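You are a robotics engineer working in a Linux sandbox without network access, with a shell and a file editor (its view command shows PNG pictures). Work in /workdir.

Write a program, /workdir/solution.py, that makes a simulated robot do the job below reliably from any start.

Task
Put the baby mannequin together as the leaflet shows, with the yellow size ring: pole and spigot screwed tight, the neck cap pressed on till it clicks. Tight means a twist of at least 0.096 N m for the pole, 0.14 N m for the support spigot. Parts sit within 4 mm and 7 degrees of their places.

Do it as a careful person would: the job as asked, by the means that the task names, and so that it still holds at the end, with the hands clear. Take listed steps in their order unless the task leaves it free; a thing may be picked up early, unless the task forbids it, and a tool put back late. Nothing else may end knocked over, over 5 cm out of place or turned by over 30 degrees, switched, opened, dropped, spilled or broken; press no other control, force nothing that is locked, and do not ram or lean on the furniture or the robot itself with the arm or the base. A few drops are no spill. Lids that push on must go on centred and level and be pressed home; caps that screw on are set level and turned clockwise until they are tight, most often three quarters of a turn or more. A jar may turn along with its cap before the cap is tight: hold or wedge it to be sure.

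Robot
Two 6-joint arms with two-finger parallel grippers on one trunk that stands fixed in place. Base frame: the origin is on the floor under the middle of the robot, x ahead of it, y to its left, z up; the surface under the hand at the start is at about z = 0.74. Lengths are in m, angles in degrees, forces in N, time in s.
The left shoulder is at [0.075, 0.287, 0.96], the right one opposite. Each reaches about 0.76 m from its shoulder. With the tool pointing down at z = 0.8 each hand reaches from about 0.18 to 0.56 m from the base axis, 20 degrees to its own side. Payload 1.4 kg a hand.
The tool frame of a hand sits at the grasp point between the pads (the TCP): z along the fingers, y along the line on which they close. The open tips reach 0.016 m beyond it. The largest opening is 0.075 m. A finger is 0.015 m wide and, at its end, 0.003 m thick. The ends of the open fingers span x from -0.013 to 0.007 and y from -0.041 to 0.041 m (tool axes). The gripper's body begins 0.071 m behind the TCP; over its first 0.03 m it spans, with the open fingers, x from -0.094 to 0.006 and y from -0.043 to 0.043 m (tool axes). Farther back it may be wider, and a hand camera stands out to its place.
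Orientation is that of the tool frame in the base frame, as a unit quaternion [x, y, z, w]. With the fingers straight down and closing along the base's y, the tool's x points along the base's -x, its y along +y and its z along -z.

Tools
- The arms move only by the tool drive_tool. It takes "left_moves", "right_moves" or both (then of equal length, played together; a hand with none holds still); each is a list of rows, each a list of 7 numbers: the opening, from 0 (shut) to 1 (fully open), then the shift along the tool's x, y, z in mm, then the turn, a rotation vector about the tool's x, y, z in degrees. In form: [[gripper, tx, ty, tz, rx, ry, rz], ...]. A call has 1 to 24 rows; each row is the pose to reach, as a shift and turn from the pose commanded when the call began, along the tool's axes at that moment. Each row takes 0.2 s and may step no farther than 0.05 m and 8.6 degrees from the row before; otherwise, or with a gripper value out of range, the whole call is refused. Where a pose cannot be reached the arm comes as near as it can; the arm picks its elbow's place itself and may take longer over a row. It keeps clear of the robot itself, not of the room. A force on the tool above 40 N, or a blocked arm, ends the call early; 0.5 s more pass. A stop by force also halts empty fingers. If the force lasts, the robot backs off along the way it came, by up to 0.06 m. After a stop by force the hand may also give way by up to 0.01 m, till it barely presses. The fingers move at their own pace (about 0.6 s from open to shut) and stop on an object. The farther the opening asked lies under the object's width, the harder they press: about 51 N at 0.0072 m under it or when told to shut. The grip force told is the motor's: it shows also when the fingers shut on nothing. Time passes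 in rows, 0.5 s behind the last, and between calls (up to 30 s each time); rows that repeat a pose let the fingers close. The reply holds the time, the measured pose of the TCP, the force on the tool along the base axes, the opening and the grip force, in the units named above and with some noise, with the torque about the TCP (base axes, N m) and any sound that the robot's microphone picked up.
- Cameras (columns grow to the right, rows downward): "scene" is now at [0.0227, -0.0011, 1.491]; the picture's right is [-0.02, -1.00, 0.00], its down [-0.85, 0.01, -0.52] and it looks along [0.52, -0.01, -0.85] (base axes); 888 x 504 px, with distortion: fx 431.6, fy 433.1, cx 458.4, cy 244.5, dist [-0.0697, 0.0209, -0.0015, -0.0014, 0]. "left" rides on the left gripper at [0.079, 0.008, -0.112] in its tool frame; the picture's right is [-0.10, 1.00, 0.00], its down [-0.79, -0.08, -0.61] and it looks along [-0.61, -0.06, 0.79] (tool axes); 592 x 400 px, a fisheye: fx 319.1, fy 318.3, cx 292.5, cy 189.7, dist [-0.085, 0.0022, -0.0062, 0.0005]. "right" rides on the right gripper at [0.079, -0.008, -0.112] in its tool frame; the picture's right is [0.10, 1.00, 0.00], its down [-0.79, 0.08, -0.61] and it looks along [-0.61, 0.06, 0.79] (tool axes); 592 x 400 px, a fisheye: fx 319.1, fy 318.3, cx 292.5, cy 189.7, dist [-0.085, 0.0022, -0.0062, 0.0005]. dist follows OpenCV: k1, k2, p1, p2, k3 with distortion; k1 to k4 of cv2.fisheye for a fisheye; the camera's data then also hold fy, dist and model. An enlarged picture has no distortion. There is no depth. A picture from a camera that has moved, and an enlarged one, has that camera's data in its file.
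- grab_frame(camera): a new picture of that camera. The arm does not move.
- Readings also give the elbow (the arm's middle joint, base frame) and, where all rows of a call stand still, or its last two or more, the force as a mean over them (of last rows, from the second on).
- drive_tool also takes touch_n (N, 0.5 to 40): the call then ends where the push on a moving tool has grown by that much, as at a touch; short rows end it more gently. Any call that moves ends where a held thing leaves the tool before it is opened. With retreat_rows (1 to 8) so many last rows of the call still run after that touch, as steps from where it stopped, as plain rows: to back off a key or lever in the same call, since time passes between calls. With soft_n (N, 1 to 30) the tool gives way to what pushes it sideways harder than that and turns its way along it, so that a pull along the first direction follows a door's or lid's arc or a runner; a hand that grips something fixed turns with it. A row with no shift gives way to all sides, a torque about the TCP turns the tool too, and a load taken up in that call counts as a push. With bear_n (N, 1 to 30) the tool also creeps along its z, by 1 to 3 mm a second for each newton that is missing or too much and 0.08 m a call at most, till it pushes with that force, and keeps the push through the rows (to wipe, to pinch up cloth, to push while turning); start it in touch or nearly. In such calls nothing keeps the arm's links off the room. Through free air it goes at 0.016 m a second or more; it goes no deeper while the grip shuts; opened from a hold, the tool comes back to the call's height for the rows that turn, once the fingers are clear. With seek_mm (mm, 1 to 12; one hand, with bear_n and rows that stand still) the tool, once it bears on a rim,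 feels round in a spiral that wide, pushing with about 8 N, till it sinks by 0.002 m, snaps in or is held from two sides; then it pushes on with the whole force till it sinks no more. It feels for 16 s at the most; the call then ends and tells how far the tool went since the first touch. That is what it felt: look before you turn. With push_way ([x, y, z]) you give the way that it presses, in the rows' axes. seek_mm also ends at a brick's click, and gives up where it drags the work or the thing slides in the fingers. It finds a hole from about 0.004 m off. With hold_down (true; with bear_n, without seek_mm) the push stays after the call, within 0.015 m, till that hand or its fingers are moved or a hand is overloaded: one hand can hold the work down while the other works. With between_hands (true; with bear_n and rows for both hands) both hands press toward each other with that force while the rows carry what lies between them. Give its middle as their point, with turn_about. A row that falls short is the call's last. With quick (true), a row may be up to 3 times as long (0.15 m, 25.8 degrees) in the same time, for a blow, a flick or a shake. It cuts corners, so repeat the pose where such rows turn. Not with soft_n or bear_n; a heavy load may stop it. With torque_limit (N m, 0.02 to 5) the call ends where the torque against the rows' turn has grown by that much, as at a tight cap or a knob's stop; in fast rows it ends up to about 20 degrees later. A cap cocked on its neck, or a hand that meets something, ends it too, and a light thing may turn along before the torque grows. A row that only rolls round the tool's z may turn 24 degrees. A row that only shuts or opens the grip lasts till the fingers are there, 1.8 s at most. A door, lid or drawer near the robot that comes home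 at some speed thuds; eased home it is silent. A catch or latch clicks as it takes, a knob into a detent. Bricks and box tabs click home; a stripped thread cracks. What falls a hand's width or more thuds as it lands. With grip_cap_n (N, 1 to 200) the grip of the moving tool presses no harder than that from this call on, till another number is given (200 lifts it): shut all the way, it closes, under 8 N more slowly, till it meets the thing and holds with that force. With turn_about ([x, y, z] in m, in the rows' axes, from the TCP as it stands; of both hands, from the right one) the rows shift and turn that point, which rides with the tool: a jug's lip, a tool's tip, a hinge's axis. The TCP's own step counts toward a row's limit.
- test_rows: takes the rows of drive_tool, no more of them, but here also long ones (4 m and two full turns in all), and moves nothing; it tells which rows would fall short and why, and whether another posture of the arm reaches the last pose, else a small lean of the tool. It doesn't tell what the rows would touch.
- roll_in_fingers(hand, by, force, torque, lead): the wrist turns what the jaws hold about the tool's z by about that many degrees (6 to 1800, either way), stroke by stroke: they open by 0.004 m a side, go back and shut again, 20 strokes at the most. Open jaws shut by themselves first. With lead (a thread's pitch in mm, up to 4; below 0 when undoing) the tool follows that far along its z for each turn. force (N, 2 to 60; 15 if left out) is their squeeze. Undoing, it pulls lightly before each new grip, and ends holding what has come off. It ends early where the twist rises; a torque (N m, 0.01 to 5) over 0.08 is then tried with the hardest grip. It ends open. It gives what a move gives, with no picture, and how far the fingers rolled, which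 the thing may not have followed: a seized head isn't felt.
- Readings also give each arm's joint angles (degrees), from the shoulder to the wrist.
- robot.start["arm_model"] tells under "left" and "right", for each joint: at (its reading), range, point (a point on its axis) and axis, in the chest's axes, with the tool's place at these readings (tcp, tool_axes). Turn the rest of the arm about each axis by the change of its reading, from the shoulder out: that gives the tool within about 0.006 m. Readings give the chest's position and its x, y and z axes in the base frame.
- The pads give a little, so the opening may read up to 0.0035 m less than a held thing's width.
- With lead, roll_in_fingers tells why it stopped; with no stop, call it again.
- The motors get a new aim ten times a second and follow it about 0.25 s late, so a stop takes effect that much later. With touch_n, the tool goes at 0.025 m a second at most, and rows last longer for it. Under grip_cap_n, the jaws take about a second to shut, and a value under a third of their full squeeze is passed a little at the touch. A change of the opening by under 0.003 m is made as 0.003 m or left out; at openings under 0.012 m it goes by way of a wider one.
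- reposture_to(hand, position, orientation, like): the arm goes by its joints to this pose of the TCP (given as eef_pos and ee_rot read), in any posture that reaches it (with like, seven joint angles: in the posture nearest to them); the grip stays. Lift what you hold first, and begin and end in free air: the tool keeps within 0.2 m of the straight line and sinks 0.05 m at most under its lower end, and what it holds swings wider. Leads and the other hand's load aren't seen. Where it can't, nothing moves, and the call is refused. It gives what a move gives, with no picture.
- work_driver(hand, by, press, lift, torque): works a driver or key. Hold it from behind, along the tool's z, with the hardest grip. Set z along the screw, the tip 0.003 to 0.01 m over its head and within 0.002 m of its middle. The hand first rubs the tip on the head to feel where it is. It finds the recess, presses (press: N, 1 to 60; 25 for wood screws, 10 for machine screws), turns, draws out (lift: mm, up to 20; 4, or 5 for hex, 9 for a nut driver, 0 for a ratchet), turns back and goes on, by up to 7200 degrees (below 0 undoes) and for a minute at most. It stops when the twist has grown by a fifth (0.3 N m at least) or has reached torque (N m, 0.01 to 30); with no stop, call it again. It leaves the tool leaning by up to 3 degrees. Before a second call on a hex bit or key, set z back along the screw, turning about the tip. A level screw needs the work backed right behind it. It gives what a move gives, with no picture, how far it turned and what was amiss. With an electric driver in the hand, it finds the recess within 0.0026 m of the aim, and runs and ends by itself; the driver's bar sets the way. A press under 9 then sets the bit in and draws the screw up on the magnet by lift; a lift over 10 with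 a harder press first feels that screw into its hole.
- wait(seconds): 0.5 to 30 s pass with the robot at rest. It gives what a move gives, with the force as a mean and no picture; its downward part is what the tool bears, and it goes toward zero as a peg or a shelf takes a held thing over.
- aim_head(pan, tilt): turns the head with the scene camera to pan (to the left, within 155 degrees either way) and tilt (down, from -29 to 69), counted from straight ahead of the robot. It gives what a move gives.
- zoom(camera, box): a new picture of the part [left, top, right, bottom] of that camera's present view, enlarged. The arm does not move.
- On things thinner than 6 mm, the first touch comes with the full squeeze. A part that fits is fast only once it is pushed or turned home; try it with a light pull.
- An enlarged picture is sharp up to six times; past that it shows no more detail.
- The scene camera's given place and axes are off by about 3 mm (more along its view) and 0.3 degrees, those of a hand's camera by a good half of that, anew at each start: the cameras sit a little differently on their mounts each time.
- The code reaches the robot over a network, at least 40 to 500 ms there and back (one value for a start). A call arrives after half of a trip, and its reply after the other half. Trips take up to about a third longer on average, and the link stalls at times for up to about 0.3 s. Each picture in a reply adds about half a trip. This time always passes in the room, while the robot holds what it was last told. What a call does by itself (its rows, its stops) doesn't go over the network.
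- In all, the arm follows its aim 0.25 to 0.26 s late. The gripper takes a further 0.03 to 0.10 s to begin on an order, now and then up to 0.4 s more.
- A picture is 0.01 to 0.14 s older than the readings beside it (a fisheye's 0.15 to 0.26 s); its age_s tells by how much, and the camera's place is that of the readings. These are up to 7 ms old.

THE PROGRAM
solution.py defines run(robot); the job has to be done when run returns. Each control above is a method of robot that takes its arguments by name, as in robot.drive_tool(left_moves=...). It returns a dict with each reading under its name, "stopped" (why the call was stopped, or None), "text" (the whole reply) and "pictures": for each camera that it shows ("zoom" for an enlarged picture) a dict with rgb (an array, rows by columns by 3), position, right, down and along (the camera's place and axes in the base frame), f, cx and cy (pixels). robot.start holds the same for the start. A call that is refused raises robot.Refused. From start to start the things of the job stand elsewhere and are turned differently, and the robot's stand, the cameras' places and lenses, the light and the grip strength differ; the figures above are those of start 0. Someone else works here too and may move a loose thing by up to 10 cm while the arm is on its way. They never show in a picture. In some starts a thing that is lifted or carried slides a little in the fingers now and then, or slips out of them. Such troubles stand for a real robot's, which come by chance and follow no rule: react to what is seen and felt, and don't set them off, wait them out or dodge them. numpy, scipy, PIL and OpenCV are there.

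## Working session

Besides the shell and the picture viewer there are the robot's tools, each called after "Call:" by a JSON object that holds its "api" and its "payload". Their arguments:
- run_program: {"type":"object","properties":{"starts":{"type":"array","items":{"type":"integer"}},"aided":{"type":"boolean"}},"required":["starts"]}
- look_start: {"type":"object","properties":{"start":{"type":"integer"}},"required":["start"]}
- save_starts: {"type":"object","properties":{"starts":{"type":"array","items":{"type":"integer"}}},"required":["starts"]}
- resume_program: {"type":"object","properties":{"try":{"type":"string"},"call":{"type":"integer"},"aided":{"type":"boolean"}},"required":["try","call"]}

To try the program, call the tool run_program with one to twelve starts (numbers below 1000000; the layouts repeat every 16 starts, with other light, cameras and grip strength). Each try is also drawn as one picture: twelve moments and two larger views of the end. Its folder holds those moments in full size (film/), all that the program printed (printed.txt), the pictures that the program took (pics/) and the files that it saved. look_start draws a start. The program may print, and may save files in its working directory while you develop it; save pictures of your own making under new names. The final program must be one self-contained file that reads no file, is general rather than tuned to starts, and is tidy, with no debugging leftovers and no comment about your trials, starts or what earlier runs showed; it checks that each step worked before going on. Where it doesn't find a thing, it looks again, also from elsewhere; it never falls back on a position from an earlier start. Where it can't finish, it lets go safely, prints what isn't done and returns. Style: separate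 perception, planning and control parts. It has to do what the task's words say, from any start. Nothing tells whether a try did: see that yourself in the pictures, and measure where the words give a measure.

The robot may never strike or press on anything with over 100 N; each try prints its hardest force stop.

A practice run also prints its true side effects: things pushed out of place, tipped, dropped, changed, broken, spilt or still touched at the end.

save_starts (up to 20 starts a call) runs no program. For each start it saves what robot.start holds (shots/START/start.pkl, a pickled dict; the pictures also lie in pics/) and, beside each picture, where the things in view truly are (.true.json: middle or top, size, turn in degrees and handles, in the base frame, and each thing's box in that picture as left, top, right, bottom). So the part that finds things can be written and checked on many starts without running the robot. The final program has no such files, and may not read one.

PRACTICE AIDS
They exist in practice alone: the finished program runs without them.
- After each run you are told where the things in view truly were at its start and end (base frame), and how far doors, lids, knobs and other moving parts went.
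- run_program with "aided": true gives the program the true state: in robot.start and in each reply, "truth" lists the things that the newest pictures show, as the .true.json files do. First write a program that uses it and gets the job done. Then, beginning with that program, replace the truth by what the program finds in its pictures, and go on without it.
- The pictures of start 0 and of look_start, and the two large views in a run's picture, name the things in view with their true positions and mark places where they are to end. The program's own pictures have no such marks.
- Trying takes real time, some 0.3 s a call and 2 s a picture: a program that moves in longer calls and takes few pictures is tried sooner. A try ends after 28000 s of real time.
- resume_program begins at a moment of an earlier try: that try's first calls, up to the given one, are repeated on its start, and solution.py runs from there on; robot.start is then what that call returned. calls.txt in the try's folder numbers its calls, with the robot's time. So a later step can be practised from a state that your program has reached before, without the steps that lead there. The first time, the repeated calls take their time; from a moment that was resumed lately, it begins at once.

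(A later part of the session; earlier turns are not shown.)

```bash
cd /workdir; cat src/70_skills.py; cat dev/dry.py dev/harness.py dev/lib.py
```

```text
# ======================================================================================
# Control: skills
# ======================================================================================

class Skills:
    PARKED = np.array([-62, 4, 96, 78, 90, 0]) * DEG
    LOOKOUTS = np.array([(10, 9, 91, 80, 94, -65), (26, 12, 82, 62, 76, -31), (17, 10, 89, 79, 90, 2),
                         (15, 23, 67, 80, 95, 34)]) * DEG

    def __init__(self, robot):
        self.cell = Cell(robot)
        self.planner = Planner(self.cell)
        self.drives = {hand: Drive(self.cell, hand) for hand in self.cell.hands}

    def travel_to(self, hand, actual, pace=0.03):
        on_tool, upright = tool_balls(hand.width), None
        if hand.load:
            on_tool = np.r_[on_tool, cover_balls(hand.load.shape, hand.load.T)]
            upright = hand.load.T[:3, 2] if hand.load.shape.radius > 0.085 else None
        way = self.planner.room(hand).route(hand.actual(), actual, on_tool, upright)
        reply = self.drives[hand].follow([q - hand.bias(q - hand.bias(q)) for q in way], pace)
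        if reply["stopped"]:
            raise Trouble(f"the {hand.name} arm was stopped on its way: {reply['stopped']}")

    def travel(self, hand, T):
        self.travel_to(hand, hand.solve(T) + hand.bias(hand.solve(T)), 0.02 if hand.load else 0.03)

    def park(self, hand):
        if np.abs(hand.q - self.PARKED).max() > 8 * DEG:
            self.travel_to(hand, self.PARKED + hand.bias(self.PARKED))

    def calibrate(self, hand):
        """Looks at the things from several postures, to learn how the arm truly stands."""
        mounted = False
        for q in self.LOOKOUTS:
            self.travel_to(hand, q + hand.bias(q))
            mounted = mounted or self.cell.find_mount(hand)
            note("locate", hand.name, mounted, self.cell.locate(hand), hand.doubt() / MM)
        self.park(hand)

    def grip(self, hold, body):
        """Closes the fingers on a part, and takes it that the part now moves with them."""
        hand, drive = hold.hand, self.drives[hold.hand]
        T = body.world() @ hold.T
        drive.trim(T, within=1.2 * MM)
        note("  after trim", twist(inv(T) @ hand.tool.T) * 1e3)
        drive.set_grip(0, grip_cap_n=200)
        note("  width", hand.width / MM, hold.width / MM, hand.squeeze)
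        body.join(hand.tool)
        body.T = shift(-EY * apply(body.T, hold.T[:3, 3])[1]) @ body.T
        body.spread = np.diag(np.repeat([1.5 * MM, 2 * DEG], 3) ** 2)
        hand.load = body

    def pick(self, hold, body):
        cell, hand, drive = self.cell, hold.hand, self.drives[hold.hand]
        self.park(cell.other(hand))
        drive.grip = self.planner.opening(hold, body) / OPEN
        self.travel(hand, body.world() @ hold.T @ shift(UP * -Grasps.BACKS[-1]))
        for back in (0.018, 0):
            views = [cell.view(hand), cell.view(None, body.middle(), 3 * body.shape.radius)]
            fit = cell.observe(views, [body], [hand])
            note("  pick look", np.round(fit.support(body), 2), np.round(fit.support(), 2), truth(cell, body))
            drive.line(body.world() @ hold.T @ shift(UP * -back))
        self.grip(hold, body)
        drive.line(shift(UP * 0.04) @ hand.tool.T)

    def release(self, hand, parent=None):
        body, drive = hand.load, self.drives[hand]
        opening = self.planner.opening(Hold(hand, inv(body.T), hand.width + 2 * MM), body)
        body.join(parent)
        hand.load = None
        drive.set_grip(opening)
        drive.line(hand.tool.T @ shift(UP * -Grasps.BACKS[-1]))

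    def put_down(self, hand, goal):
        cell, body, drive = self.cell, hand.load, self.drives[hand]
        self.travel(hand, shift(UP * 0.04) @ goal @ inv(body.T))
        cell.observe([cell.view(hand), cell.view(None, body.middle(), 3 * body.shape.radius + 0.06)], [body], [hand])
        drive.reach(shift(UP * 4 * MM) @ goal @ inv(body.T))
        drive.push(apply(body.T, body.shape.centre), -1.5 * UP, [shift(-UP * 2 * MM) @ goal @ inv(body.T)])
        drive.relax()
        note("  put down", twist(inv(goal) @ body.world()) * 1e3)
        self.release(hand)
        body.spread = np.diag(np.repeat([4 * MM, 5 * DEG], 3) ** 2)
        fit = cell.observe([cell.view(hand), cell.view(None, body.middle(), 3 * body.shape.radius + 0.06)], [body], [hand], 8 * MM)
        note("  lies", fit.support(body), truth(cell, body))

    def hand_over(self, hold, body):
        cell, taker, giver = self.cell, hold.hand, self.cell.other(hold.hand)
        self.travel(giver, self.planner.meeting(body, hold) @ inv(body.T))
        self.drives[taker].grip = 1.0
        self.travel(taker, body.world() @ hold.T @ shift(UP * -0.07))
        for back in (0.03, 0):
            views = [cell.view(taker), cell.view(giver), cell.view(None, body.middle(), 0.3)]
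            fit = cell.observe(views, [body], cell.hands)
            note("  pass look", [round(fit.support(body, v)[0], 2) for v in views], truth(cell, body))
            picture("pass", views, fit)
            reply = self.drives[taker].line(body.world() @ hold.T @ shift(UP * -back))
            note("  ", says(reply))
        self.grip(hold, body)
        giver.load = None
        self.drives[giver].set_grip(OPEN)
        self.drives[giver].line(giver.tool.T @ shift(UP * -0.07))
        self.park(giver)

    def fetch(self, body, goals, rise):
        """Takes a part so that it can go to one of the goal poses; gives the hand and that pose."""
        for _ in range(4):
            plan = self.planner.plan(body, goals, rise)
            note("plan", body.name, plan.cost, [(h.hand.name, np.round((body.world() @ h.T)[:3, 2], 2)) for h in plan.holds], plan.final)
            if not plan.holds:
                break
            self.pick(plan.holds[0], body)
            for hold in plan.holds[1:]:
                self.hand_over(hold, body)
            if plan.final:
                return plan.holds[-1].hand, plan.goal
            self.put_down(plan.holds[-1].hand, plan.goal)
        raise Trouble(f"found no way to take the {body.name}")

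    def stroke(self, hand, axis, angles, force, **options):
        """Turns the tool about an upright axis through these angles, bearing down meanwhile."""
        drive, T = self.drives[hand], hand.tool.T
        postures = np.array([hand.solve(turn(UP * a, axis) @ T) for a in angles])
        bearing = [hand.linkage.jacobian(q)[2] * -force / drive.STIFFNESS for q in postures[1:]]
        aims = drive.led(postures)[0] + bearing
        return drive.command([*aims, aims[-1]], **options)[hand.name + "_torque"][2]

    def screw(self, body, height, needed):
        cell, foot = self.cell, self.cell.named("foot")[0]
        hand, first, last = self.planner.strokes(apply(body.world(), (0, 0, height)))
        note("screw with", hand.name, first / DEG, last / DEG)
        drive, opening, level = self.drives[hand], 0.042, apply(body.world(), (0, 0, height))[2]

        def tool(azimuth, rise=0.0):
            return pose(leaning(azimuth, 0), (*foot.world()[:2, 3], level + rise))

        self.park(cell.other(hand))
        drive.grip = opening / OPEN
        self.travel(hand, tool(first, 0.05))
        cell.observe([cell.view(hand), cell.view(hand, body.middle(), 0.1)], [foot], [hand], 4 * MM)
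        drive.line(tool(first))
        free = []
        for count in range(14):
            cell.observe([cell.view(hand)], [foot], [hand], 3 * MM)
            drive.trim(tool(first, hand.tool.T[2, 3] - level), within=1.5 * MM, tries=3)
            drive.set_grip(0, grip_cap_n=200)
            twists = []
            for _ in range(4):
                angles = np.linspace(0, (last - first) / 4, int((first - last) / (28 * DEG)) + 2)
                twists.append(self.stroke(hand, foot.world()[:3, 3], angles, 4.0))
                if free and twists[-1] - np.median(free) > needed and len(twists) > 1 and twists[-2] - np.median(free) > needed:
                    break
            note("  stroke", count, np.array(twists), hand.width / MM, hand.squeeze, truth(cell, body), truth(cell, foot))
            tight = len(free) and min(twists[-2:]) - np.median(free) > needed
            free += twists
            drive.relax()
            drive.set_grip(opening)
            if tight:
                break
            now = first + wrap(yaw_of(hand.tool.T) + np.pi - first + np.pi - 0.3) - np.pi + 0.3
            drive.follow([hand.solve(tool(a)) for a in np.linspace(now, first, 20)], 0.04)
        drive.line(shift(UP * 0.045) @ hand.tool.T)

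    def mount(self, body, seats=None):
        joint = JOINTS[body.name]
        host = self.cell.named(joint.host)[0]
        seats = joint.seats()[:1] if seats is None else seats
        rise = joint.travel + (0.075 if body.name == "hip" else 0.02)
        hand, goal = self.fetch(body, host.world() @ seats, rise)
        seat = inv(host.world()) @ goal
        self.travel(hand, shift(UP * rise) @ goal @ inv(body.T))
        Insertion(self, hand, host, seat).run()
        if body.name == "cap":
            for force in (10, 20, 28):
                reply = self.drives[hand].push(apply(body.T, joint.lip), -force * UP)
                note("  press", force, hand.force, says(reply), truth(self.cell, body))
            self.drives[hand].relax()
        self.release(hand, host)
        body.T = pose(rot(UP * yaw_of(body.T if not joint.ways else seat)), seat[:3, 3])
        fit = self.cell.observe([self.cell.view(hand), self.cell.view(None, body.middle(), 0.3)], host.chain()[-1:], [hand])
        note("  released", fit.support(body), truth(self.cell, body), truth(self.cell, host))
exec(open('/workdir/dev/lib.py').read())
def dry(c):
    p=Planner(c);N=lambda n:c.named(n)[0];out=[]
    def bring(b,goals,rise=.04,stops=True,depth=0):
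        for k in range(7):
            o=p.hindrance(b) if depth<2 else None
            if o:
                out.append(f'[aside {o.name}');ok=aside(o,b.middle(),depth+1);out.append(']')
                if ok: continue
            pl=p.plan(b,goals,rise,stops)
            if pl.goal is None:
                d=p.nudge(b)
                if d is None: out.append(f'***FAIL src {p.effort(b,p.rooms([b])):.1f}');return False
                out.append(f'nudge {d.hand.name[0]} {d.move[:2]} t{np.degrees(np.arccos(-d.tool[2,2])):.0f}');b.T=shift(d.move-unit(d.move)*.006)@b.T;continue
            out.append(f'{pl.cost:.1f}'+''.join(m.hand.name[0].upper() for m in pl.holds)+('' if pl.final else ','));b.T=pl.goal
            if pl.final: return True
        out.append('***LOOP')
    def aside(b,away,depth=0):
        rooms=p.later_rooms(b);places=p.free_places(b,6,away);good=[T for T in places if p.effort(b,rooms,T)<2.5]
        ok=bring(b,good or places,.04,False,depth);out.append(f'{len(good)}/{len(places)} {b.middle()[:2]}');return ok
    f=N('foot');T=p.foot_place(f)
    if T is not None: out.append(f'foot {T[:2,3]}');bring(f,[T],.04,False)
    out.append(f'r{[round(float(norm((f.T-h.base())[:2,3])),2) for h in c.hands]}')
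    for n in ('cover','pole','yellow','spigot','hip','waist','chest','arm','arm','neck','cap'):
        t=time.time()
        if n=='hip':
            for b in [b for b in c.things if b.name in ORDER[5:]]:
                e=p.effort(b,p.later_rooms(b))
                if e>p.HARD and p.effort(b,p.rooms([b]))<e-2: out.append(f'[early {b.name}');aside(b,None);out.append(']')
        bs=[b for b in c.named(n) if b.parent is None];j=JOINTS[n];host=N(j.host)
        if not bs: out.append(f'| {n} missing');continue
        b=bs[0];goals=[x for x in seats(n,host) if not any(o.parent and np.allclose(o.world(),x) for o in c.named(n))]
        out.append('| '+n);ok=bring(b,goals,j.travel+(.075 if n=='hip' else .02))
        b.T=min(goals,key=lambda x:norm(twist(inv(x)@b.T)));b.join(host)
        if n in('pole','spigot'):
            b.T=shift(-UP*.005)@b.T;h,a,z=p.strokes(b,apply(b.world(),(0,0,.04)));out.append(f's{h.name[0]}{(a-z)/DEG:.0f}')
        if time.time()-t>8: out.append(f'({time.time()-t:.0f}s)')
    return ' '.join(out)
if __name__=='__main__':
    for L in map(int,sys.argv[1:]): print(L,dry(known_cell(L)),flush=True)

# ---------------------------------------------------------------- dev harness
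import pickle, os, time, sys
from PIL import Image
np.set_printoptions(precision=2, suppress=True, linewidth=170)
NAMES={'mannequin foot':'foot','cover ring':'cover','yellow size ring':'yellow','hip piece':'hip','waist piece':'waist','chest piece':'chest','neck piece':'neck','mannequin arm':'arm','pole':'pole','support spigot':'spigot','neck cap':'cap','peg board':'board','arm holder':'holder','blue size ring':'blue'}
_out=open('out.txt','w');_print=print
def _r(x): return round(float(x),2) if isinstance(x,(float,np.floating)) else type(x)(_r(y) for y in x) if isinstance(x,(list,tuple)) else x
def print(*a): _print(*[_r(x) for x in a],file=_out,flush=True)
class Spy:
    def __init__(s,robot): s.r=robot;s.start=robot.start;s.Refused=robot.Refused;s.n=0;s.log=[];s.truth=robot.start.get('truth');s.last=robot.start;s.seen={};s.spent={};s.t0=time.time()
    def __getattr__(s,k):
        def f(**a):
            t=time.time();r=getattr(s.r,k)(**a);s.n+=1;s.last=r;u=s.spent.setdefault(k,[0,0]);u[0]+=1;u[1]+=time.time()-t
            if r.get('truth'):
                s.truth=r['truth']
                for t in r['truth']: s.seen[NAMES.get(t['name'])]=t
            s.log.append((s.n,k,a,{x:y for x,y in r.items() if x!='pictures'}));return r
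        return f
_vi=View.__init__
def _keep(self,picture,*a): _vi(self,picture,*a);self.rgb=picture['rgb'];self.picture=picture
View.__init__=_keep
def draw(view,fit=None,bodies=(),scale=1):
    img=cv2.resize(view.rgb,None,fx=scale,fy=scale,interpolation=cv2.INTER_CUBIC)
    es=[e for e in fit.edges if e.view is view] if fit else [Edges(view,b,list(bodies),.002,300) for b in bodies]
    for e in es:
        if not e.count: continue
        P=view.project(apply(e.body.world(),e.local));fo=e.found if fit else np.ones(len(P))
        for p,f in zip(P,fo): cv2.circle(img,tuple(int(x) for x in ((p+.5)*scale-.5)*16),14,(0,255,0) if f>.4 else (255,0,0),-1,cv2.LINE_AA,4)
    return img
def sheet(name,imgs,cols=None):
    cols=cols or len(imgs);rows=[imgs[i:i+cols] for i in range(0,len(imgs),cols)]
    im=Image.new('RGB',(max(sum(i.shape[1] for i in r) for r in rows),sum(max(i.shape[0] for i in r) for r in rows)));y=0
    for r in rows:
        x=0
        for i in r: im.paste(Image.fromarray(i),(x,y));x+=i.shape[1]
        y+=max(i.shape[0] for i in r)
    im.save(name+'.jpg',quality=88)
def from_truth(cell,truth):
    "bodies from the practice aid, refined on zooms"
    things=[];views=[]
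    for t in truth:
        n=NAMES.get(t['name'])
        if not n: continue
        sh=SHAPES[n];R=rot(UP*t['yaw']*DEG);b=Body(n,sh,pose(R,np.array(t['centre'])-R@sh.centre));b.truth=t
        if t['tilt']==0: b.T[2,3]=TABLE_Z
        things.append(b)
    cell.things=things;up=[b for b in things if b.truth['tilt']==0]
    for b in things: b.view=cell.view(None,np.array(b.truth['centre']),2.4*b.shape.radius)
    for reach in (.008,.002):
        Fit([b.view for b in up],up,[Prior(cell.head,[.004,.004,.008,.006,.006,.006])]+[Prior(b,[.0005,.0005,1e-5,1e-4,1e-4,.01]) for b in up],(),reach,80)
    for b in up: b.spread=np.diag(np.array([.0005,.0005,.0002,.003,.003,.01])**2)
    for b in things:
        if b in up: continue
        c=np.array(b.truth['centre']);best=[];v=b.view;arm=b.name=='arm'
        for yaw in np.arange(0,360,15)*DEG:
          for roll in (np.arange(0,360,30)*DEG if arm else [0]):
           for pitch in ([90] if arm and b.truth['tilt']>55 else [90,60,30,10] if arm else [b.truth['tilt']]):
            R=rot(UP*yaw)@rot(EY*pitch*DEG)@rot(UP*roll)@(rot(EY*13*DEG) if arm else np.eye(3))
            if abs(np.degrees(angle(R[:,2],UP))-b.truth['tilt'])>14: continue
            b.T=pose(R,c-R@b.shape.centre)
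            if arm: sc=np.mean(v.sample(v.project(apply(b.T,cloud(b.shape,.01)))[None])[0][:,0])
            else: sc=np.mean(Edges(v,b,up,.0015,60).score[:,0])
            best.append((sc,b.T))
        best.sort(key=lambda x:-x[0]);res=[]
        for _,T in best[:16 if arm else 5]:
            mid=Frame(T@shift(b.shape.centre));b.parent=mid;b.T=shift(-b.shape.centre)
            f=Fit([v],[b],[Prior(mid,[.001]*3+[.3]*3)],up,reach=.012 if arm else .005,count=60)
            res.append((f.support()[0]-abs(np.degrees(angle(b.world()[:3,2],UP))-b.truth['tilt'])/50,b.world()));b.parent=None
        res.sort(key=lambda x:-x[0]);b.T=res[0][1]
def vs_truth(spy,b):
    ts=[t for t in spy.truth or [] if NAMES.get(t['name'])==b.name]
    if not ts: return f'{b.name}: no truth'
    t=min(ts,key=lambda t:norm(t['centre']-b.middle()))
    return f"{b.name} true {t['centre']} tilt {t['tilt']} yaw {t['yaw']} | est-true {(b.middle()-t['centre'])/MM} tilt {np.degrees(angle(b.world()[:3,2],UP)):.1f} yaw {np.degrees(yaw_of(b.world())):.0f}"
def save_state(job,name):
    c=job.cell;fr={id(h.tool):h.name for h in c.hands};fr.update({id(b):i for i,b in enumerate(c.things)})
    d=dict(n=c.robot.n,head=c.head.T,things=[(b.name,b.T,b.spread,fr.get(id(b.parent))) for b in c.things],
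      hands=[({k:getattr(h,k) for k in('errors','covariance','lash','mount','q','width')},fr.get(id(h.load)),{k:v for k,v in vars(job.drives[h]).items() if k not in('cell','hand')}) for h in c.hands],extra=getattr(job,'memory',None))
    pickle.dump(d,open(name+'.pkl','wb'));print(f'[saved {name} at call {c.robot.n}]')
def load_state(robot,path,make):
    d=pickle.load(open(path,'rb'));st=pickle.load(open(os.path.dirname(path)+'/start.pkl','rb'))
    spy=Spy(robot);now=spy.start;spy.start=st;spy.n=d['n'];pickle.dump(st,open('start.pkl','wb'));job=make(spy);c=job.cell
    c.head=Frame(d['head']);c.things=[Body(n,SHAPES[n],T) for n,T,_,_ in d['things']]
    fr={h.name:h.tool for h in c.hands};fr.update(dict(enumerate(c.things)))
    for b,(_,_,sp,par) in zip(c.things,d['things']): b.spread=sp;b.parent=fr.get(par)
    for h,(v,load,dr) in zip(c.hands,d['hands']):
        vars(h).update(v);h.load=fr.get(load);vars(job.drives[h]).update({k:x for k,x in dr.items() if k in vars(job.drives[h])});h.read(now)
    if d['extra'] is not None: job.memory=d['extra']
    return job
def begin(robot,make):
    pickle.dump(robot.start,open('start.pkl','wb'));return make(Spy(robot))
def finish(job):
    r=job.cell.robot;pickle.dump(r.log,open('log.pkl','wb'));import resource
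    print('real',round(time.time()-r.t0),'cpu',round(time.process_time()),'MB',resource.getrusage(0).ru_maxrss//1024,{k:(n,round(t)) for k,(n,t) in r.spent.items()})
def says(r): return ' | '.join(l for l in r['text'].split('\n') if not any(l.startswith(k) for k in('left_','right_','chest','head','time','truth')))[:600]
def note(*a): print(*a)
_pn={}
def picture(tag,views,fit=None,bodies=()):
    _pn[tag]=_pn.get(tag,0)+1;sheet(f'{tag}_{_pn[tag]}',[draw(v,fit,bodies) for v in views])
def truth(cell,b):
    ts=[t for t in cell.robot.truth or [] if NAMES.get(t['name'])==b.name]
    if not ts: return f'<{b.name} ?>'
    t=min(ts,key=lambda t:norm(t['centre']-b.middle()))
    return f"<{b.name} {np.round(np.array(t['centre'])*1e3).astype(int)} y{t['yaw']:.0f} t{t['tilt']} err {np.round((b.middle()-t['centre'])/MM,1)}>"
import glob,os,pickle,json,time,sys
import numpy as np
from PIL import Image
np.set_printoptions(precision=3,suppress=True,linewidth=170)
for _f in sorted(glob.glob('/workdir/src/*.py')): exec(compile(open(_f).read(),_f,'exec'))
def loadpic(path):
    p=json.load(open(path[:-4]+'.json'));p={k:(np.array(v) if isinstance(v,list) else v) for k,v in p.items()}
    p['rgb']=np.array(Image.open(path).convert('RGB'));return p
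def mkview(p,*a):
    v=View(p,*a);v.rgb=p['rgb'];return v
def draw(view,bodies,fit=None,scale=1,crop=None,scenery=()):
    img=cv2.resize(view.rgb,None,fx=scale,fy=scale,interpolation=cv2.INTER_CUBIC);allp=[]
    for b in bodies:
        es=[e for e in fit.edges if e.view is view and e.body is b] if fit else [Edges(view,b,list(bodies)+list(scenery),.002,300)]
        for e in es:
            if not e.count: continue
            P=view.project(apply(b.world(),e.local));allp.append(P);fo=e.found if fit else np.ones(len(P))
            for p,f in zip(P,fo): cv2.circle(img,tuple(int(x) for x in ((p+.5)*scale-.5)*16),14,(0,255,0) if f>.4 else (255,0,0),-1,cv2.LINE_AA,4)
    if crop and allp:
        P=np.concatenate(allp);c=(P.min(0)+P.max(0))/2*scale
        img=cv2.getRectSubPix(img,crop,(float(int(c[0])),float(int(c[1]))))
    return img
def grid(imgs,cols,path='/tmp/a.png'):
    W=max(i.shape[1] for i in imgs);H=max(i.shape[0] for i in imgs)
    im=Image.new('RGB',(W*cols,H*((len(imgs)+cols-1)//cols)))
    for k,i in enumerate(imgs): im.paste(Image.fromarray(i),((k%cols)*W,(k//cols)*H))
    im.save(path)
NAMES={'mannequin foot':'foot','cover ring':'cover','yellow size ring':'yellow','hip piece':'hip','waist piece':'waist','chest piece':'chest','neck piece':'neck','mannequin arm':'arm','pole':'pole','support spigot':'spigot','neck cap':'cap','peg board':'board','arm holder':'holder','blue size ring':'blue'}
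class Fake:
    def __init__(s,start): s.start=start
def note(*a): print(*a)
def layout_truth(s):
    out=[]
    for f in glob.glob(f'/workdir/shots/{s}/pics/*.true.json'):
        d=json.load(open(f))
        for t in (d if isinstance(d,list) else d['things']):
            if t['name'] in NAMES and not any(o['name']==t['name'] and o['centre']==t['centre'] for o in out): out.append(t)
    return out
def fake_cell(s,rng):
    c=Cell(Fake(pickle.load(open(f'/workdir/shots/{s}/start.pkl','rb'))))
    for t in layout_truth(s):
        n=NAMES[t['name']]
        if n=='arm': rest=RESTS[n][0 if t['tilt']>101 else 6 if t['tilt']<80 else rng.choice([3,9])];yaw=rng.uniform(0,6.3)
        elif n in('pole','spigot'): rest=RESTS[n][0];yaw=rng.uniform(0,6.3)
        else: rest=RESTS[n][0];yaw=t['yaw']*DEG
        c.things.append(Body(n,SHAPES[n],pose(rot(UP*yaw),(*t['centre'][:2],0))@rest))
    return c
SURVEYS={int(d.split('start')[1]):d for d in glob.glob('/workdir/runs/02[89]_start*')}
def load_survey(n):
    s=pickle.load(open(SURVEYS[n]+'/survey.pkl','rb'));s['start']=pickle.load(open(SURVEYS[n]+'/start.pkl','rb'));return s
VOL=np.array(list(itertools.product((.24,.85),(-.58,.7),(.74,.88))))
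def scene_view(s):
    v=View(s['frame']['pictures']['scene']);v.sharpen(VOL,[t['pictures']['zoom'] for t in s['tiles']]);v.rgb=rgb_of(v);return v
def err(b,tr):
    ts=[t for t in tr if NAMES[t['name']]==b.name]
    if not ts: return '-'
    t=min(ts,key=lambda t:norm(t['centre']-b.middle()));e=(b.middle()-t['centre'])/MM;w=SYMMETRY.get(b.name,0)
    return f"e{norm(e[:2]):.0f},{e[2]:.0f} t{np.degrees(angle(b.world()[:3,2],UP))-t['tilt']:.0f}"+(f" y{np.degrees(wrap(yaw_of(b.world())-t['yaw']*DEG,2*np.pi/w)):.0f}" if w else '')
def offline_cell(s):
    c=Cell(Fake(s['start']))
    for h in c.hands: h.read(s['parked'])
    v=scene_view(s);v.screens=[Body(b.name,b.shape,b.world()) for h in c.hands for b in h.bodies()];return c,v
def rgb_of(v):
    w,b,g=cv2.split(v.tones)[:3];m=b-g/3;return (np.exp(cv2.merge([m+w/2,m+g,m-w/2]))-10).clip(0,255).astype(np.uint8)
class Replay:
    def __init__(s,d): s.d=d;s.start=d['start'];s.pic={'scene':d['frame']}
    def grab_frame(s,camera): return s.pic[camera]
def offline_survey(n,hands=True):
    s=load_survey(n);r=Replay(s);c=Cell(r)
    for h in c.hands: h.read(s['parked'])
    def overview():
        v=c.view();v.sharpen(c.WORKPLACE,[t['pictures']['zoom'] for t in s['tiles']]);v.rgb=rgb_of(v);return v
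    c.overview=overview;views=[c.survey()];c.first=list(c.things)
    if hands:
        for h in c.hands:
            mounted=False
            for name,reading,f in s['hands']:
                if name!=h.name: continue
                for x in c.hands: x.read(reading)
                r.pic[name]=f;mounted=mounted or c.find_mount(h);v=c.locate(h)
                if v: v.rgb=f['pictures'][name]['rgb'];views.append(v)
            for x in c.hands: x.read(s['parked'])
    return c,views
def brief(bodies,tr,every=False):
    msg=''
    for b in bodies:
        e=err(b,tr);nums=[abs(float(x)) for x in __import__('re').findall(r'-?\d+',e)]
        if every or b.name in LYING or b.marks[0]<.6 or b.marks[1]<.4 or (nums and (nums[0]>12 or max(nums[1:])>3)): msg+=f' | {b.name} {" ".join(str(int(100*m)) for m in b.marks)} {e}'
    return msg+f' ({len(bodies)})'
def known_cell(L):
    things,table,hands,head=pickle.load(open(f'/workdir/dev/known/{L}.pkl','rb'));s=load_survey(32+L);c=Cell(Fake(s['start']))
    c.things=[Body(n,SHAPES[n],T) for n,T in things];c.head=Frame(head);c.table=t=Table.__new__(Table);vars(t).update(table)
    t.points=np.dstack([np.moveaxis(np.indices(t.SIZE),0,-1)*t.CELL+t.CORNER,np.full(t.SIZE,TABLE_Z)])
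    for b in c.things: b.surface()
    for h,(e,m) in zip(c.hands,hands): h.errors,h.mount=e,m;h.read(s['parked'])
    return c
```

View /workdir/start0/pics/000_scene.png

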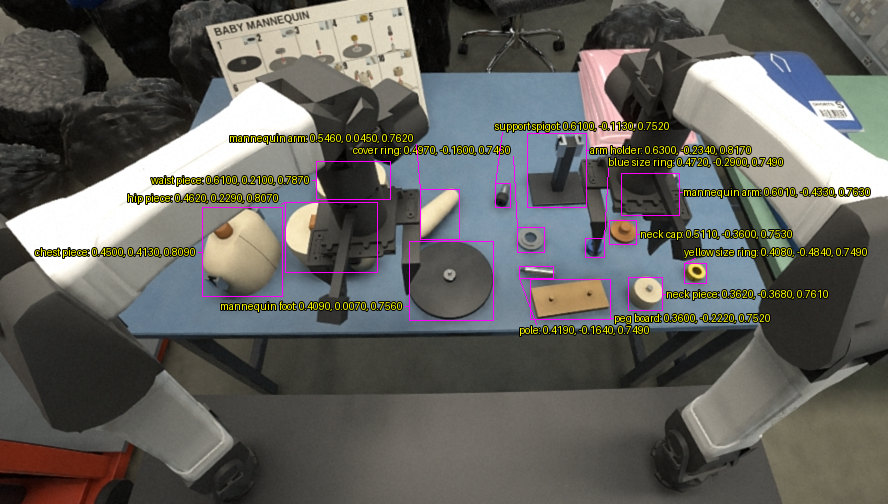

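```bash
cd /workdir; ls exp runs | head -120; cat exp/e1.py | head -40; ls runs/027_start*; cat runs/027_start*/out.txt | head -150
```

```text
exp:
e1.py

runs:
002_start5
003_start5
004_start0
005_start0
005_start3
006_start0
007_start0
009_start0
009_start1
009_start13
009_start2
009_start3
009_start8
010_start16
010_start21
011_start0
012_start0
013_start0
014_start0
014_start21
015_start0
016_start0
017_start0
018_start0
019_start0
020_start0
021_start0
022_start0
023_start0
024_start0
025_start0
026_start0
026_start14
026_start4
027_start0
027_start14
027_start4
028_start32
028_start33
028_start34
028_start35
028_start36
028_start37
028_start38
028_start39
029_start40
029_start41
029_start42
029_start43
029_start44
029_start45
029_start46
029_start47
def look_both(job,hand,target,tag=None,reach=4*MM,point=None,span=.09):
    c=job.cell;b=hand.load;point=apply(b.world(),(0,0,0)) if point is None else point
    views=[c.view(hand),c.view(hand,point,span),c.view(None,point,span)]
    before=b.T.copy()
    fit=c.observe(views,[b,target],[hand],reach)
    print('  look',b.name,'support',[np.round(fit.support(b,v),2).tolist() for v in views],[np.round(fit.support(target,v),2).tolist() for v in views],'moved in hand',twist(inv(before)@b.T)*1e3)
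    if tag: sheet(tag,[draw(v,fit) for v in views])
    return fit
def aim_at(job,hand,goal,lift,within=.7*MM):
    "bring the held body to goal raised by lift"
    b=hand.load;d=job.drives[hand];T=shift(UP*lift)@goal@inv(b.T)
    if norm(T[:3,3]-hand.tool.T[:3,3])>.003: d.line(T)
    e0=twist(inv(goal)@b.world())*1e3;n=job.cell.robot.n
    ok=d.trim(T,b.T[:3,3],within);print('  aim',lift,'line',e0,'trim',twist(inv(goal)@b.world())*1e3,ok,job.cell.robot.n-n)
def round_goal(b,seat):
    "seat pose with the yaw that the held body has"
    return pose(rot(swing(b.world()[:3,2],seat[:3,2]))@b.world()[:3,:3],seat[:3,3])
def startup(robot):
    job=begin(robot,Skills);c=job.cell
    for h in c.hands: job.drives[h].follow([job.PARKED])
    c.call('aim_head',pan=8,tilt=56);r=c.robot.grab_frame(camera='scene');c.head=Frame(View.told(r['pictures']['scene']))
    from_truth(c,r['truth'])
    for b in c.things: print(vs_truth(c.robot,b))
    for h in c.hands: job.calibrate(h)
    save_state(job,'calibrated');return job
def insert_trial(job,hand,target,mouth_z,depth,tag=None,point=(0,0,0),force=4,stay=False,enter=2.5):
    c=job.cell;b=hand.load;d=job.drives[hand];n0=c.robot.n
    def rel(): return apply(inv(target.world()),apply(b.world(),point))/MM-(0,0,mouth_z)
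    def look(tag=None):
        p=apply(b.world(),point);views=[c.view(hand),c.view(hand,p,.08)];fit=c.observe(views,[b,target],[hand],2.5*MM)
        if tag: sheet(tag,[draw(v,fit) for v in views])
    seat=round_goal(b,target.world()@shift(UP*mouth_z*MM))
    d.line(shift(UP*.007)@seat@shift(-np.array(point))@inv(b.T));msg=f'hover {rel()}'
    for k in range(4):
        look(tag and tag+'_a');pt=apply(b.T,point);mouth=apply(target.world(),(0,0,mouth_z*MM))
        miss=d.landing(pt,mouth)[1];msg+=f' miss {miss/MM}'
        if norm(miss)<.3*MM or k==3: break
        n=c.robot.n;d.steer(pt,mouth);msg+=f' taps {c.robot.n-n}'
    msg+=f' at {rel()}';n=c.robot.n;ok=d.lower(pt,mouth,enter*MM);msg+=f' lowered{c.robot.n-n} {rel()}';look(tag and tag+'_b');msg+=f' seen {rel()}'
    if not ok:
runs/027_start0:
arm.pkl
calibrated.pkl
calls.txt
chest.pkl
film
film.png
log.pkl
neck.pkl
out.txt
pics
printed.txt
solution.py
start.pkl
waist.pkl
work_arm_1.jpg
work_arm_2.jpg
work_arm_3.jpg
work_chest_1.jpg
work_chest_2.jpg
work_chest_3.jpg
work_neck_1.jpg
work_neck_2.jpg
work_neck_3.jpg
work_waist_1.jpg
work_waist_2.jpg
work_waist_3.jpg

runs/027_start14:
arm.pkl
calibrated.pkl
calls.txt
cap.pkl
chest.pkl
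film
film.png
log.pkl
neck.pkl
out.txt
pics
printed.txt
solution.py
start.pkl
waist.pkl
work_arm_1.jpg
work_arm_2.jpg
work_arm_3.jpg
work_arm_4.jpg
work_cap_1.jpg
work_cap_2.jpg
work_cap_3.jpg
work_cap_4.jpg
work_chest_1.jpg
work_chest_2.jpg
work_chest_3.jpg
work_chest_4.jpg
work_neck_1.jpg
work_neck_2.jpg
work_neck_3.jpg
work_waist_1.jpg
work_waist_2.jpg
work_waist_3.jpg

runs/027_start4:
arm.pkl
calibrated.pkl
calls.txt
cap.pkl
chest.pkl
film
film.png
log.pkl
neck.pkl
out.txt
pics
printed.txt
solution.py
start.pkl
waist.pkl
work_arm_1.jpg
work_arm_2.jpg
work_arm_3.jpg
work_arm_4.jpg
work_cap_1.jpg
work_cap_2.jpg
work_chest_1.jpg
work_chest_2.jpg
work_chest_3.jpg
work_chest_4.jpg
work_neck_1.jpg
work_neck_2.jpg
work_neck_3.jpg
work_waist_1.jpg
work_waist_2.jpg
work_waist_3.jpg
foot true [0.409, 0.007, 0.756] tilt 0 yaw 81.0 | est-true [-0.47  0.19  0.5 ] tilt 0.0 yaw 81
cover true [0.497, -0.16, 0.746] tilt 0 yaw -68.0 | est-true [-0.55 -0.7   0.  ] tilt 0.0 yaw -68
yellow true [0.408, -0.484, 0.749] tilt 0 yaw 152.0 | est-true [-0.09 -1.41  0.  ] tilt 0.0 yaw 152
hip true [0.462, 0.229, 0.807] tilt 0 yaw -91.0 | est-true [0.15 1.3  0.15] tilt 0.0 yaw -91
waist true [0.61, 0.21, 0.787] tilt 0 yaw 86.0 | est-true [0.5  1.2  0.15] tilt 0.0 yaw 86
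chest true [0.45, 0.413, 0.809] tilt 0 yaw 167.0 | est-true [ 0.13  1.6  -0.5 ] tilt 0.0 yaw 167
neck true [0.362, -0.368, 0.761] tilt 0 yaw 148.0 | est-true [-0.1  -0.45  0.5 ] tilt 0.0 yaw 148
arm true [0.601, -0.433, 0.763] tilt 99 yaw 52.0 | est-true [-0.07 -1.11  0.16] tilt 98.2 yaw 50
arm true [0.546, 0.045, 0.762] tilt 67 yaw -38.0 | est-true [-0.07  0.85 -0.58] tilt 68.0 yaw -51
pole true [0.419, -0.164, 0.749] tilt 90 yaw -9.0 | est-true [-0.5  -0.1  -0.14] tilt 91.6 yaw -16
spigot true [0.61, -0.113, 0.752] tilt 95 yaw 59.0 | est-true [-0.1  -0.04 -0.  ] tilt 94.2 yaw 103
cap true [0.511, -0.36, 0.753] tilt 0 yaw -85.0 | est-true [ 0.39 -0.66  0.5 ] tilt 0.0 yaw -85
board true [0.36, -0.222, 0.752] tilt 0 yaw -83.0 | est-true [ 0.25 -0.26 -0.  ] tilt 0.0 yaw -83
blue true [0.472, -0.29, 0.749] tilt 0 yaw -90.0 | est-true [-0.25 -0.76  0.  ] tilt 0.0 yaw -90
locate left True True 0.77
locate left True True 0.71
locate left True True 0.56
locate left True True 0.54
locate right True True 1.32
locate right True True 0.93
locate right True True 0.61
locate right True True 0.72
[saved calibrated at call 38]
plan waist 1.73 [('left', array([ 0.42, -0.03, -0.91]))] True
  pick look [  0.81 179.93] [  0.79 412.62] <waist [610 210 787] y86 t0 err [0.4 1.2 0.1]>
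  pick look [  0.81 169.35] [  0.8  379.69] <waist [610 210 787] y86 t0 err [0.4 1.1 0.1]>
  after trim [ 0.11 -0.99  0.16 -2.04  1.4   5.04]
  width 49.6 50.0 51.2
  look [0.76, 0.78, 0.82, 0.74, 0.74, 0.66] in hand [ 0.09 -0.72  0.47 -1.42 -1.37  2.48]
  look [0.75, 0.78, 0.57, 0.78] in hand [-0.14 -0.03  0.04 -0.3   1.88 -0.71]
  hover [ 1.64 -0.05  3.47] [-2.   0.5 -3.4] 57 <waist [461 230 924] y88 t1 err [0.3 0.5 1.1]>
  look [0.76, 0.79, 0.79, 0.81] in hand [-0.01  0.    0.02 -0.13  0.09 -0.31]
  hover [-1.32  0.11  3.86] [-0.7  0.7 -1.8] 62 <waist [464 229 925] y88 t0 err [-0.   0.8  0.6]>
  lowered [ 0.81  0.28 -7.7 ] [-0.6 -0.5 -1. ] 64 <waist [463 229 914] y88 t2 err [0.1 0.8 0.1]>
  slid of 24.0 [  0.76   1.24 -23.56] [ 3.6 -1.3  1. ] 65 <waist [461 230 897] y89 t0 err [ 0.5 -0.9  1.2]>
  released (0.68, 168.56) <waist [461 230 897] y89 t0 err [0.6 0.3 0.8]> <hip [462 229 807] y-91 t0 err [-0.2  1.5  0.5]>
[saved waist at call 70]
plan chest 0.45 [('left', array([ 0.39,  0.42, -0.82]))] True
  pick look [  0.73 143.74] [  0.66 312.17] <chest [450 413 809] y167 t0 err [ 0.   1.5 -0.4]>
  pick look [  0.72 134.82] [  0.65 300.86] <chest [450 413 809] y167 t0 err [-0.1  1.4 -0.1]>
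  after trim [-0.01 -0.15  0.93 -0.53  3.98  0.59]
  width 29.4 29.8 51.0
  look [0.61, 0.6, 0.68, 0.0, 0.0, 0.48] in hand [ 0.32 -0.19  0.26 -2.26 -4.34  4.54]
  look [0.59, 0.59, 0.0, 0.0] in hand [ 0.11  0.07  0.05  0.29 -0.71  1.6 ]
  hover [ 3.55 -1.65  0.29] [ 0.5  0.  -2.1] 88 <chest [ 460  231 1013] y88 t1 err [-0.1  0.9  0.7]>
  look [0.59, 0.64, 0.0, 0.0] in hand [-0.09 -0.05  0.   -0.18  1.03 -0.02]
  hover [ 0.42 -0.52  0.53] [-1.1  0.6 -3.4] 92 <chest [ 462  230 1013] y88 t1 err [0.2 0.3 0.9]>
  lowered [  1.05   0.26 -12.24] [-0.5 -0.2 -3.1] 94 <chest [ 464  230 1001] y88 t2 err [-0.3 -0.5  0.1]>
  slid of 24.0 [  0.63  -0.12 -23.5 ] [ 3.7 -0.1  1.7] 95 <chest [461 230 989] y88 t0 err [-0.1  0.2  0.9]>
  released (0.65, 146.43) <chest [461 230 989] y88 t0 err [0.1 0.4 0.6]> <waist [461 230 897] y89 t0 err [0.4 0.5 1. ]>
[saved chest at call 100]
plan arm 0.5 [('right', array([ 0.17,  0.4 , -0.9 ]))] True
  pick look [ 0.83 56.71] [  0.69 377.65] <arm [546  45 762] y-38 t67 err [ 0.2  1.3 -0.8]>
  pick look [ 0.82 48.58] [  0.68 329.21] <arm [546  45 762] y-38 t67 err [ 0.5  1.6 -1.3]>
  after trim [-0.43  0.1  -0.75  2.86  1.55 -2.53]
  width 47.4 49.24 50.8
  look [0.72, 0.58, 0.58, 0.64, 0.81, 0.69] in hand [  0.27  -1.9   -0.92 -11.44  -5.14  38.6 ]
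  look [0.68, 0.6, 0.65, 0.64, 0.85, 0.67] in hand [-0.07 -0.07  0.02 -0.37 -3.28  2.25]
  hover [1.86 0.94 5.02] [-0.9  0.3  0. ] 122 <arm [456 114 976] y-90 t2 err [1.1 0.2 1.3]>
  look [0.66, 0.65, 0.69, 0.65, 0.84, 0.68] in hand [-0.21 -0.11  0.16 -1.41 -0.01  4.47]
  hover [ 0.37 -0.36  8.17] [0.2 0.2 0.1] 129 <arm [457 116 979] y-90 t1 err [0.4 0.4 1.2]>
  lowered [-0.3  -0.3  -3.31] [ 0.1 -1.4  1.7] 130 <arm [457 116 970] y-90 t2 err [ 0.3  0.4 -0.7]>
  slid of 31.0 [ -1.28  -0.02 -31.1 ] [ 0.2 -0.9  2.6] 131 <arm [458 117 941] y-90 t1 err [ 0.5  0.6 -0.1]>
  released (0.56, 56.3) <arm [457 118 940] y-92 t3 err [ 0.6 -1.3  1. ]> <chest [461 230 989] y88 t0 err [0.4 0.6 0.3]>
[saved arm at call 136]
plan neck 4.71 [('right', array([ 0.11, -0.49, -0.87]))] False
  pick look [  0.79 125.16] [  0.76 375.08] <neck [ 362 -368  761] y148 t0 err [-0.2 -0.5  0.6]>
  pick look [  0.74 126.07] [  0.76 379.17] <neck [ 362 -368  761] y148 t0 err [-0.3 -0.4  0.7]>
  after trim [-0.12 -0.08 -0.45 -1.7  -6.15  2.46]
  width 53.1 54.0 50.6
  put down [ 2.06 -3.56 -0.83 -7.05 -7.39  0.22]
  lies (0.76, 121.84) <neck [556 -31 761] y-104 t0 err [0.1 0.5 0.6]>
plan neck 0.84 [('left', array([ 0.55, -0.32, -0.77]))] True
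  pick look [ 0.83 89.56] [  0.72 483.05] <neck [556 -31 761] y-104 t0 err [-0.   0.5  1. ]>
  pick look [ 0.79 90.28] [  0.72 455.85] <neck [556 -31 761] y-104 t0 err [0.2 0.6 1. ]>
  after trim [-0.91  0.29  0.57 -2.91 -5.64 -0.28]
  width 52.8 54.0 50.7
  look [0.51, 0.52, 0.72, 0.63, 0.52, 0.68] in hand [ 0.06 -0.45  0.51 -1.82 -4.63  8.45]
  look [0.58, 0.56, 0.63, 0.46] in hand [-0.08 -0.17 -0.1  -4.53  1.12  7.73]
  hover [ 2.01 -0.56  0.62] [ 2.  -0.1  0.3] 189 <neck [ 460  231 1079] y-92 t1 err [-0.4  0.6  0.7]>
  look [0.56, 0.56, 0.62, 0.37] in hand [-0.04 -0.06 -0.   -1.    0.89  1.32]
  hover [0.98 0.02 1.25] [ 0.3 -0.1  0.1] 198 <neck [ 461  230 1079] y-92 t1 err [-0.4  1.3  1.3]>
  lowered [  0.    -0.21 -10.35] [-0.7 -0.3 -1. ] 199 <neck [ 463  230 1068] y-92 t3 err [-0.7  1.2  0.7]>
  slid of 21.7 [  0.82   1.04 -20.77] [ 2.7 -2.1  2.9] 200 <neck [ 460  230 1057] y-92 t1 err [-0.1  0.3  1.3]>
  released (0.65, 107.36) <neck [ 460  230 1057] y-92 t0 err [0.6 0.6 0.5]> <chest [461 230 989] y88 t0 err [-0.   0.6  0.2]>
[saved neck at call 205]
plan cap 4.59 [('right', array([ 0.42, -0.07, -0.91]))] False
  pick look [  0.71 211.57] [  0.74 562.77] <cap [ 511 -360  753] y-85 t0 err [ 0.5 -0.7  0.4]>
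  pick look [  0.7  193.37] [  0.74 518.35] <cap [ 511 -360  753] y-85 t0 err [ 0.6 -0.7  0.3]>
  after trim [ 1.    0.19 -0.26 -1.11  0.35  1.54]
  width 22.1 24.0 51.0
  put down [ -1.7   -3.71  -0.88 -12.58   5.45   1.3 ]
  lies (0.77, 195.19) <cap [546 -42 753] y-44 t0 err [-0.1  0.2  0.5]>
plan cap 0.87 [('left', array([ 0.65,  0.01, -0.76]))] True
Traceback (most recent call last):
  File "solution.py", line 2040, in run
    job.mount(N(n));save_state(job,n)
    ~~~~~~~~~^^^^^^
  File "solution.py", line 1792, in mount
    hand, goal = self.fetch(body, host.world() @ seats, rise)
                 ~~~~~~~~~~^^^^^^^^^^^^^^^^^^^^^^^^^^^^^^^^^^
  File "solution.py", line 1735, in fetch
    self.pick(plan.holds[0], body)
    ~~~~~~~~~^^^^^^^^^^^^^^^^^^^^^
  File "solution.py", line 1680, in pick
    self.travel(hand, body.world() @ hold.T @ shift(UP * -Grasps.BACKS[-1]))
    ~~~~~~~~~~~^^^^^^^^^^^^^^^^^^^^^^^^^^^^^^^^^^^^^^^^^^^^^^^^^^^^^^^^^^^^^
  File "solution.py", line 1648, in travel
    self.travel_to(hand, hand.solve(T) + hand.bias(hand.solve(T)), 0.02 if hand.load else 0.03)
    ~~~~~~~~~~~~~~^^^^^^^^^^^^^^^^^^^^^^^^^^^^^^^^^^^^^^^^^^^^^^^^^^^^^^^^^^^^^^^^^^^^^^^^^^^^^
  File "solution.py", line 1642, in travel_to
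    way = self.planner.room(hand).route(hand.actual(), actual, on_tool, upright)
  File "solution.py", line 990, in route
    raise Trouble("found no free way for the arm")
<run_path>.Trouble: found no free way for the arm

real 529 cpu 43 MB 426 {'drive_tool': (131, 378), 'aim_head': (1, 2), 'grab_frame': (43, 54), 'zoom': (52, 53)}
foot true [0.464, 0.159, 0.756] tilt 0 yaw -174.0 | est-true [-0.05  0.29  0.5 ] tilt 0.0 yaw -174
cover true [0.633, -0.243, 0.746] tilt 0 yaw -4.0 | est-true [ 0.32 -0.72  0.  ] tilt 0.0 yaw -4
yellow true [0.415, -0.295, 0.749] tilt 0 yaw 19.0 | est-true [-0.47 -0.73  0.  ] tilt 0.0 yaw 19
hip true [0.494, 0.379, 0.807] tilt 0 yaw -82.0 | est-true [0.18 0.92 0.15] tilt 0.0 yaw -82
waist true [0.701, 0.131, 0.787] tilt 0 yaw -68.0 | est-true [-0.11  0.32  0.15] tilt 0.0 yaw -68
chest true [0.473, 0.615, 0.809] tilt 0 yaw 172.0 | est-true [ 0.03  1.61 -0.5 ] tilt 0.0 yaw 172
neck true [0.379, -0.199, 0.761] tilt 0 yaw -17.0 | est-true [ 0.02 -1.1   0.5 ] tilt 0.0 yaw -18
arm true [0.687, -0.184, 0.761] tilt 77 yaw -175.0 | est-true [-0.24  0.8  -0.25] tilt 75.8 yaw -176
arm true [0.551, -0.037, 0.766] tilt 72 yaw -160.0 | est-true [ 0.2  -0.72  0.04] tilt 72.8 yaw -162
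pole true [0.317, -0.167, 0.749] tilt 90 yaw -68.0 | est-true [-0.34 -0.47  0.19] tilt 89.3 yaw 81
spigot true [0.671, -0.044, 0.752] tilt 95 yaw 2.0 | est-true [ 0.28 -0.11  0.45] tilt 94.9 yaw -152
cap true [0.515, -0.236, 0.753] tilt 0 yaw 95.0 | est-true [ 0.06 -0.59  0.5 ] tilt 0.0 yaw 95
locate left True True 0.79
locate left True True 0.98
locate left True True 0.63
locate left True True 0.58
locate right True True 1.39
locate right True True 1.05
locate right True True 0.78
locate right True True 0.79
[saved calibrated at call 36]
plan waist 1.11 [('left', array([ 0.8 ,  0.33, -0.5 ]))] True
  pick look [ 0.72 82.96] [  0.75 169.34] <waist [701 131 787] y-68 t0 err [-0.2  0.3  0.1]>
  pick look [ 0.79 87.39] [  0.79 172.13] <waist [701 131 787] y-68 t0 err [-0.1  0.3  0.1]>
  after trim [-0.46  0.94 -0.49  7.33 -2.31 -1.61]
  width 49.6 50.0 54.3
  look [0.68, 0.69, 0.7, 0.0, 0.0, 0.67] in hand [  0.25  -0.4    0.23 -12.22  -6.09   7.53]
  look [0.71, 0.69, 0.0, 0.0] in hand [ 0.19 -0.11  0.02 -1.1  -2.16  3.94]
  hover [3.32 0.46 2.14] [-1.1 -0.1 -1.7] 57 <waist [491 379 925] y-82 t0 err [ 0.5  0.1 -1.4]>
  look [0.71, 0.7, 0.0, 0.0] in hand [-0.02 -0.03 -0.06 -0.78 -0.05  4.37]
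  hover [-0.72 -0.03  5.08] [ 0.4 -0.4 -2. ] 66 <waist [494 380 928] y-82 t1 err [ 0.6  0.1 -1.4]>
  lowered [  1.84   0.09 -10.87] [ 0.  -0.7 -0.1] 68 <waist [493 379 912] y-82 t1 err [ 0.8  0.9 -1.4]>
  slid of 24.0 [ -1.24   0.51 -25.57] [-2.2 -0.9  5.7] 69 <waist [494 379 898] y-83 t1 err [ 1.3  0.8 -2.1]>
```

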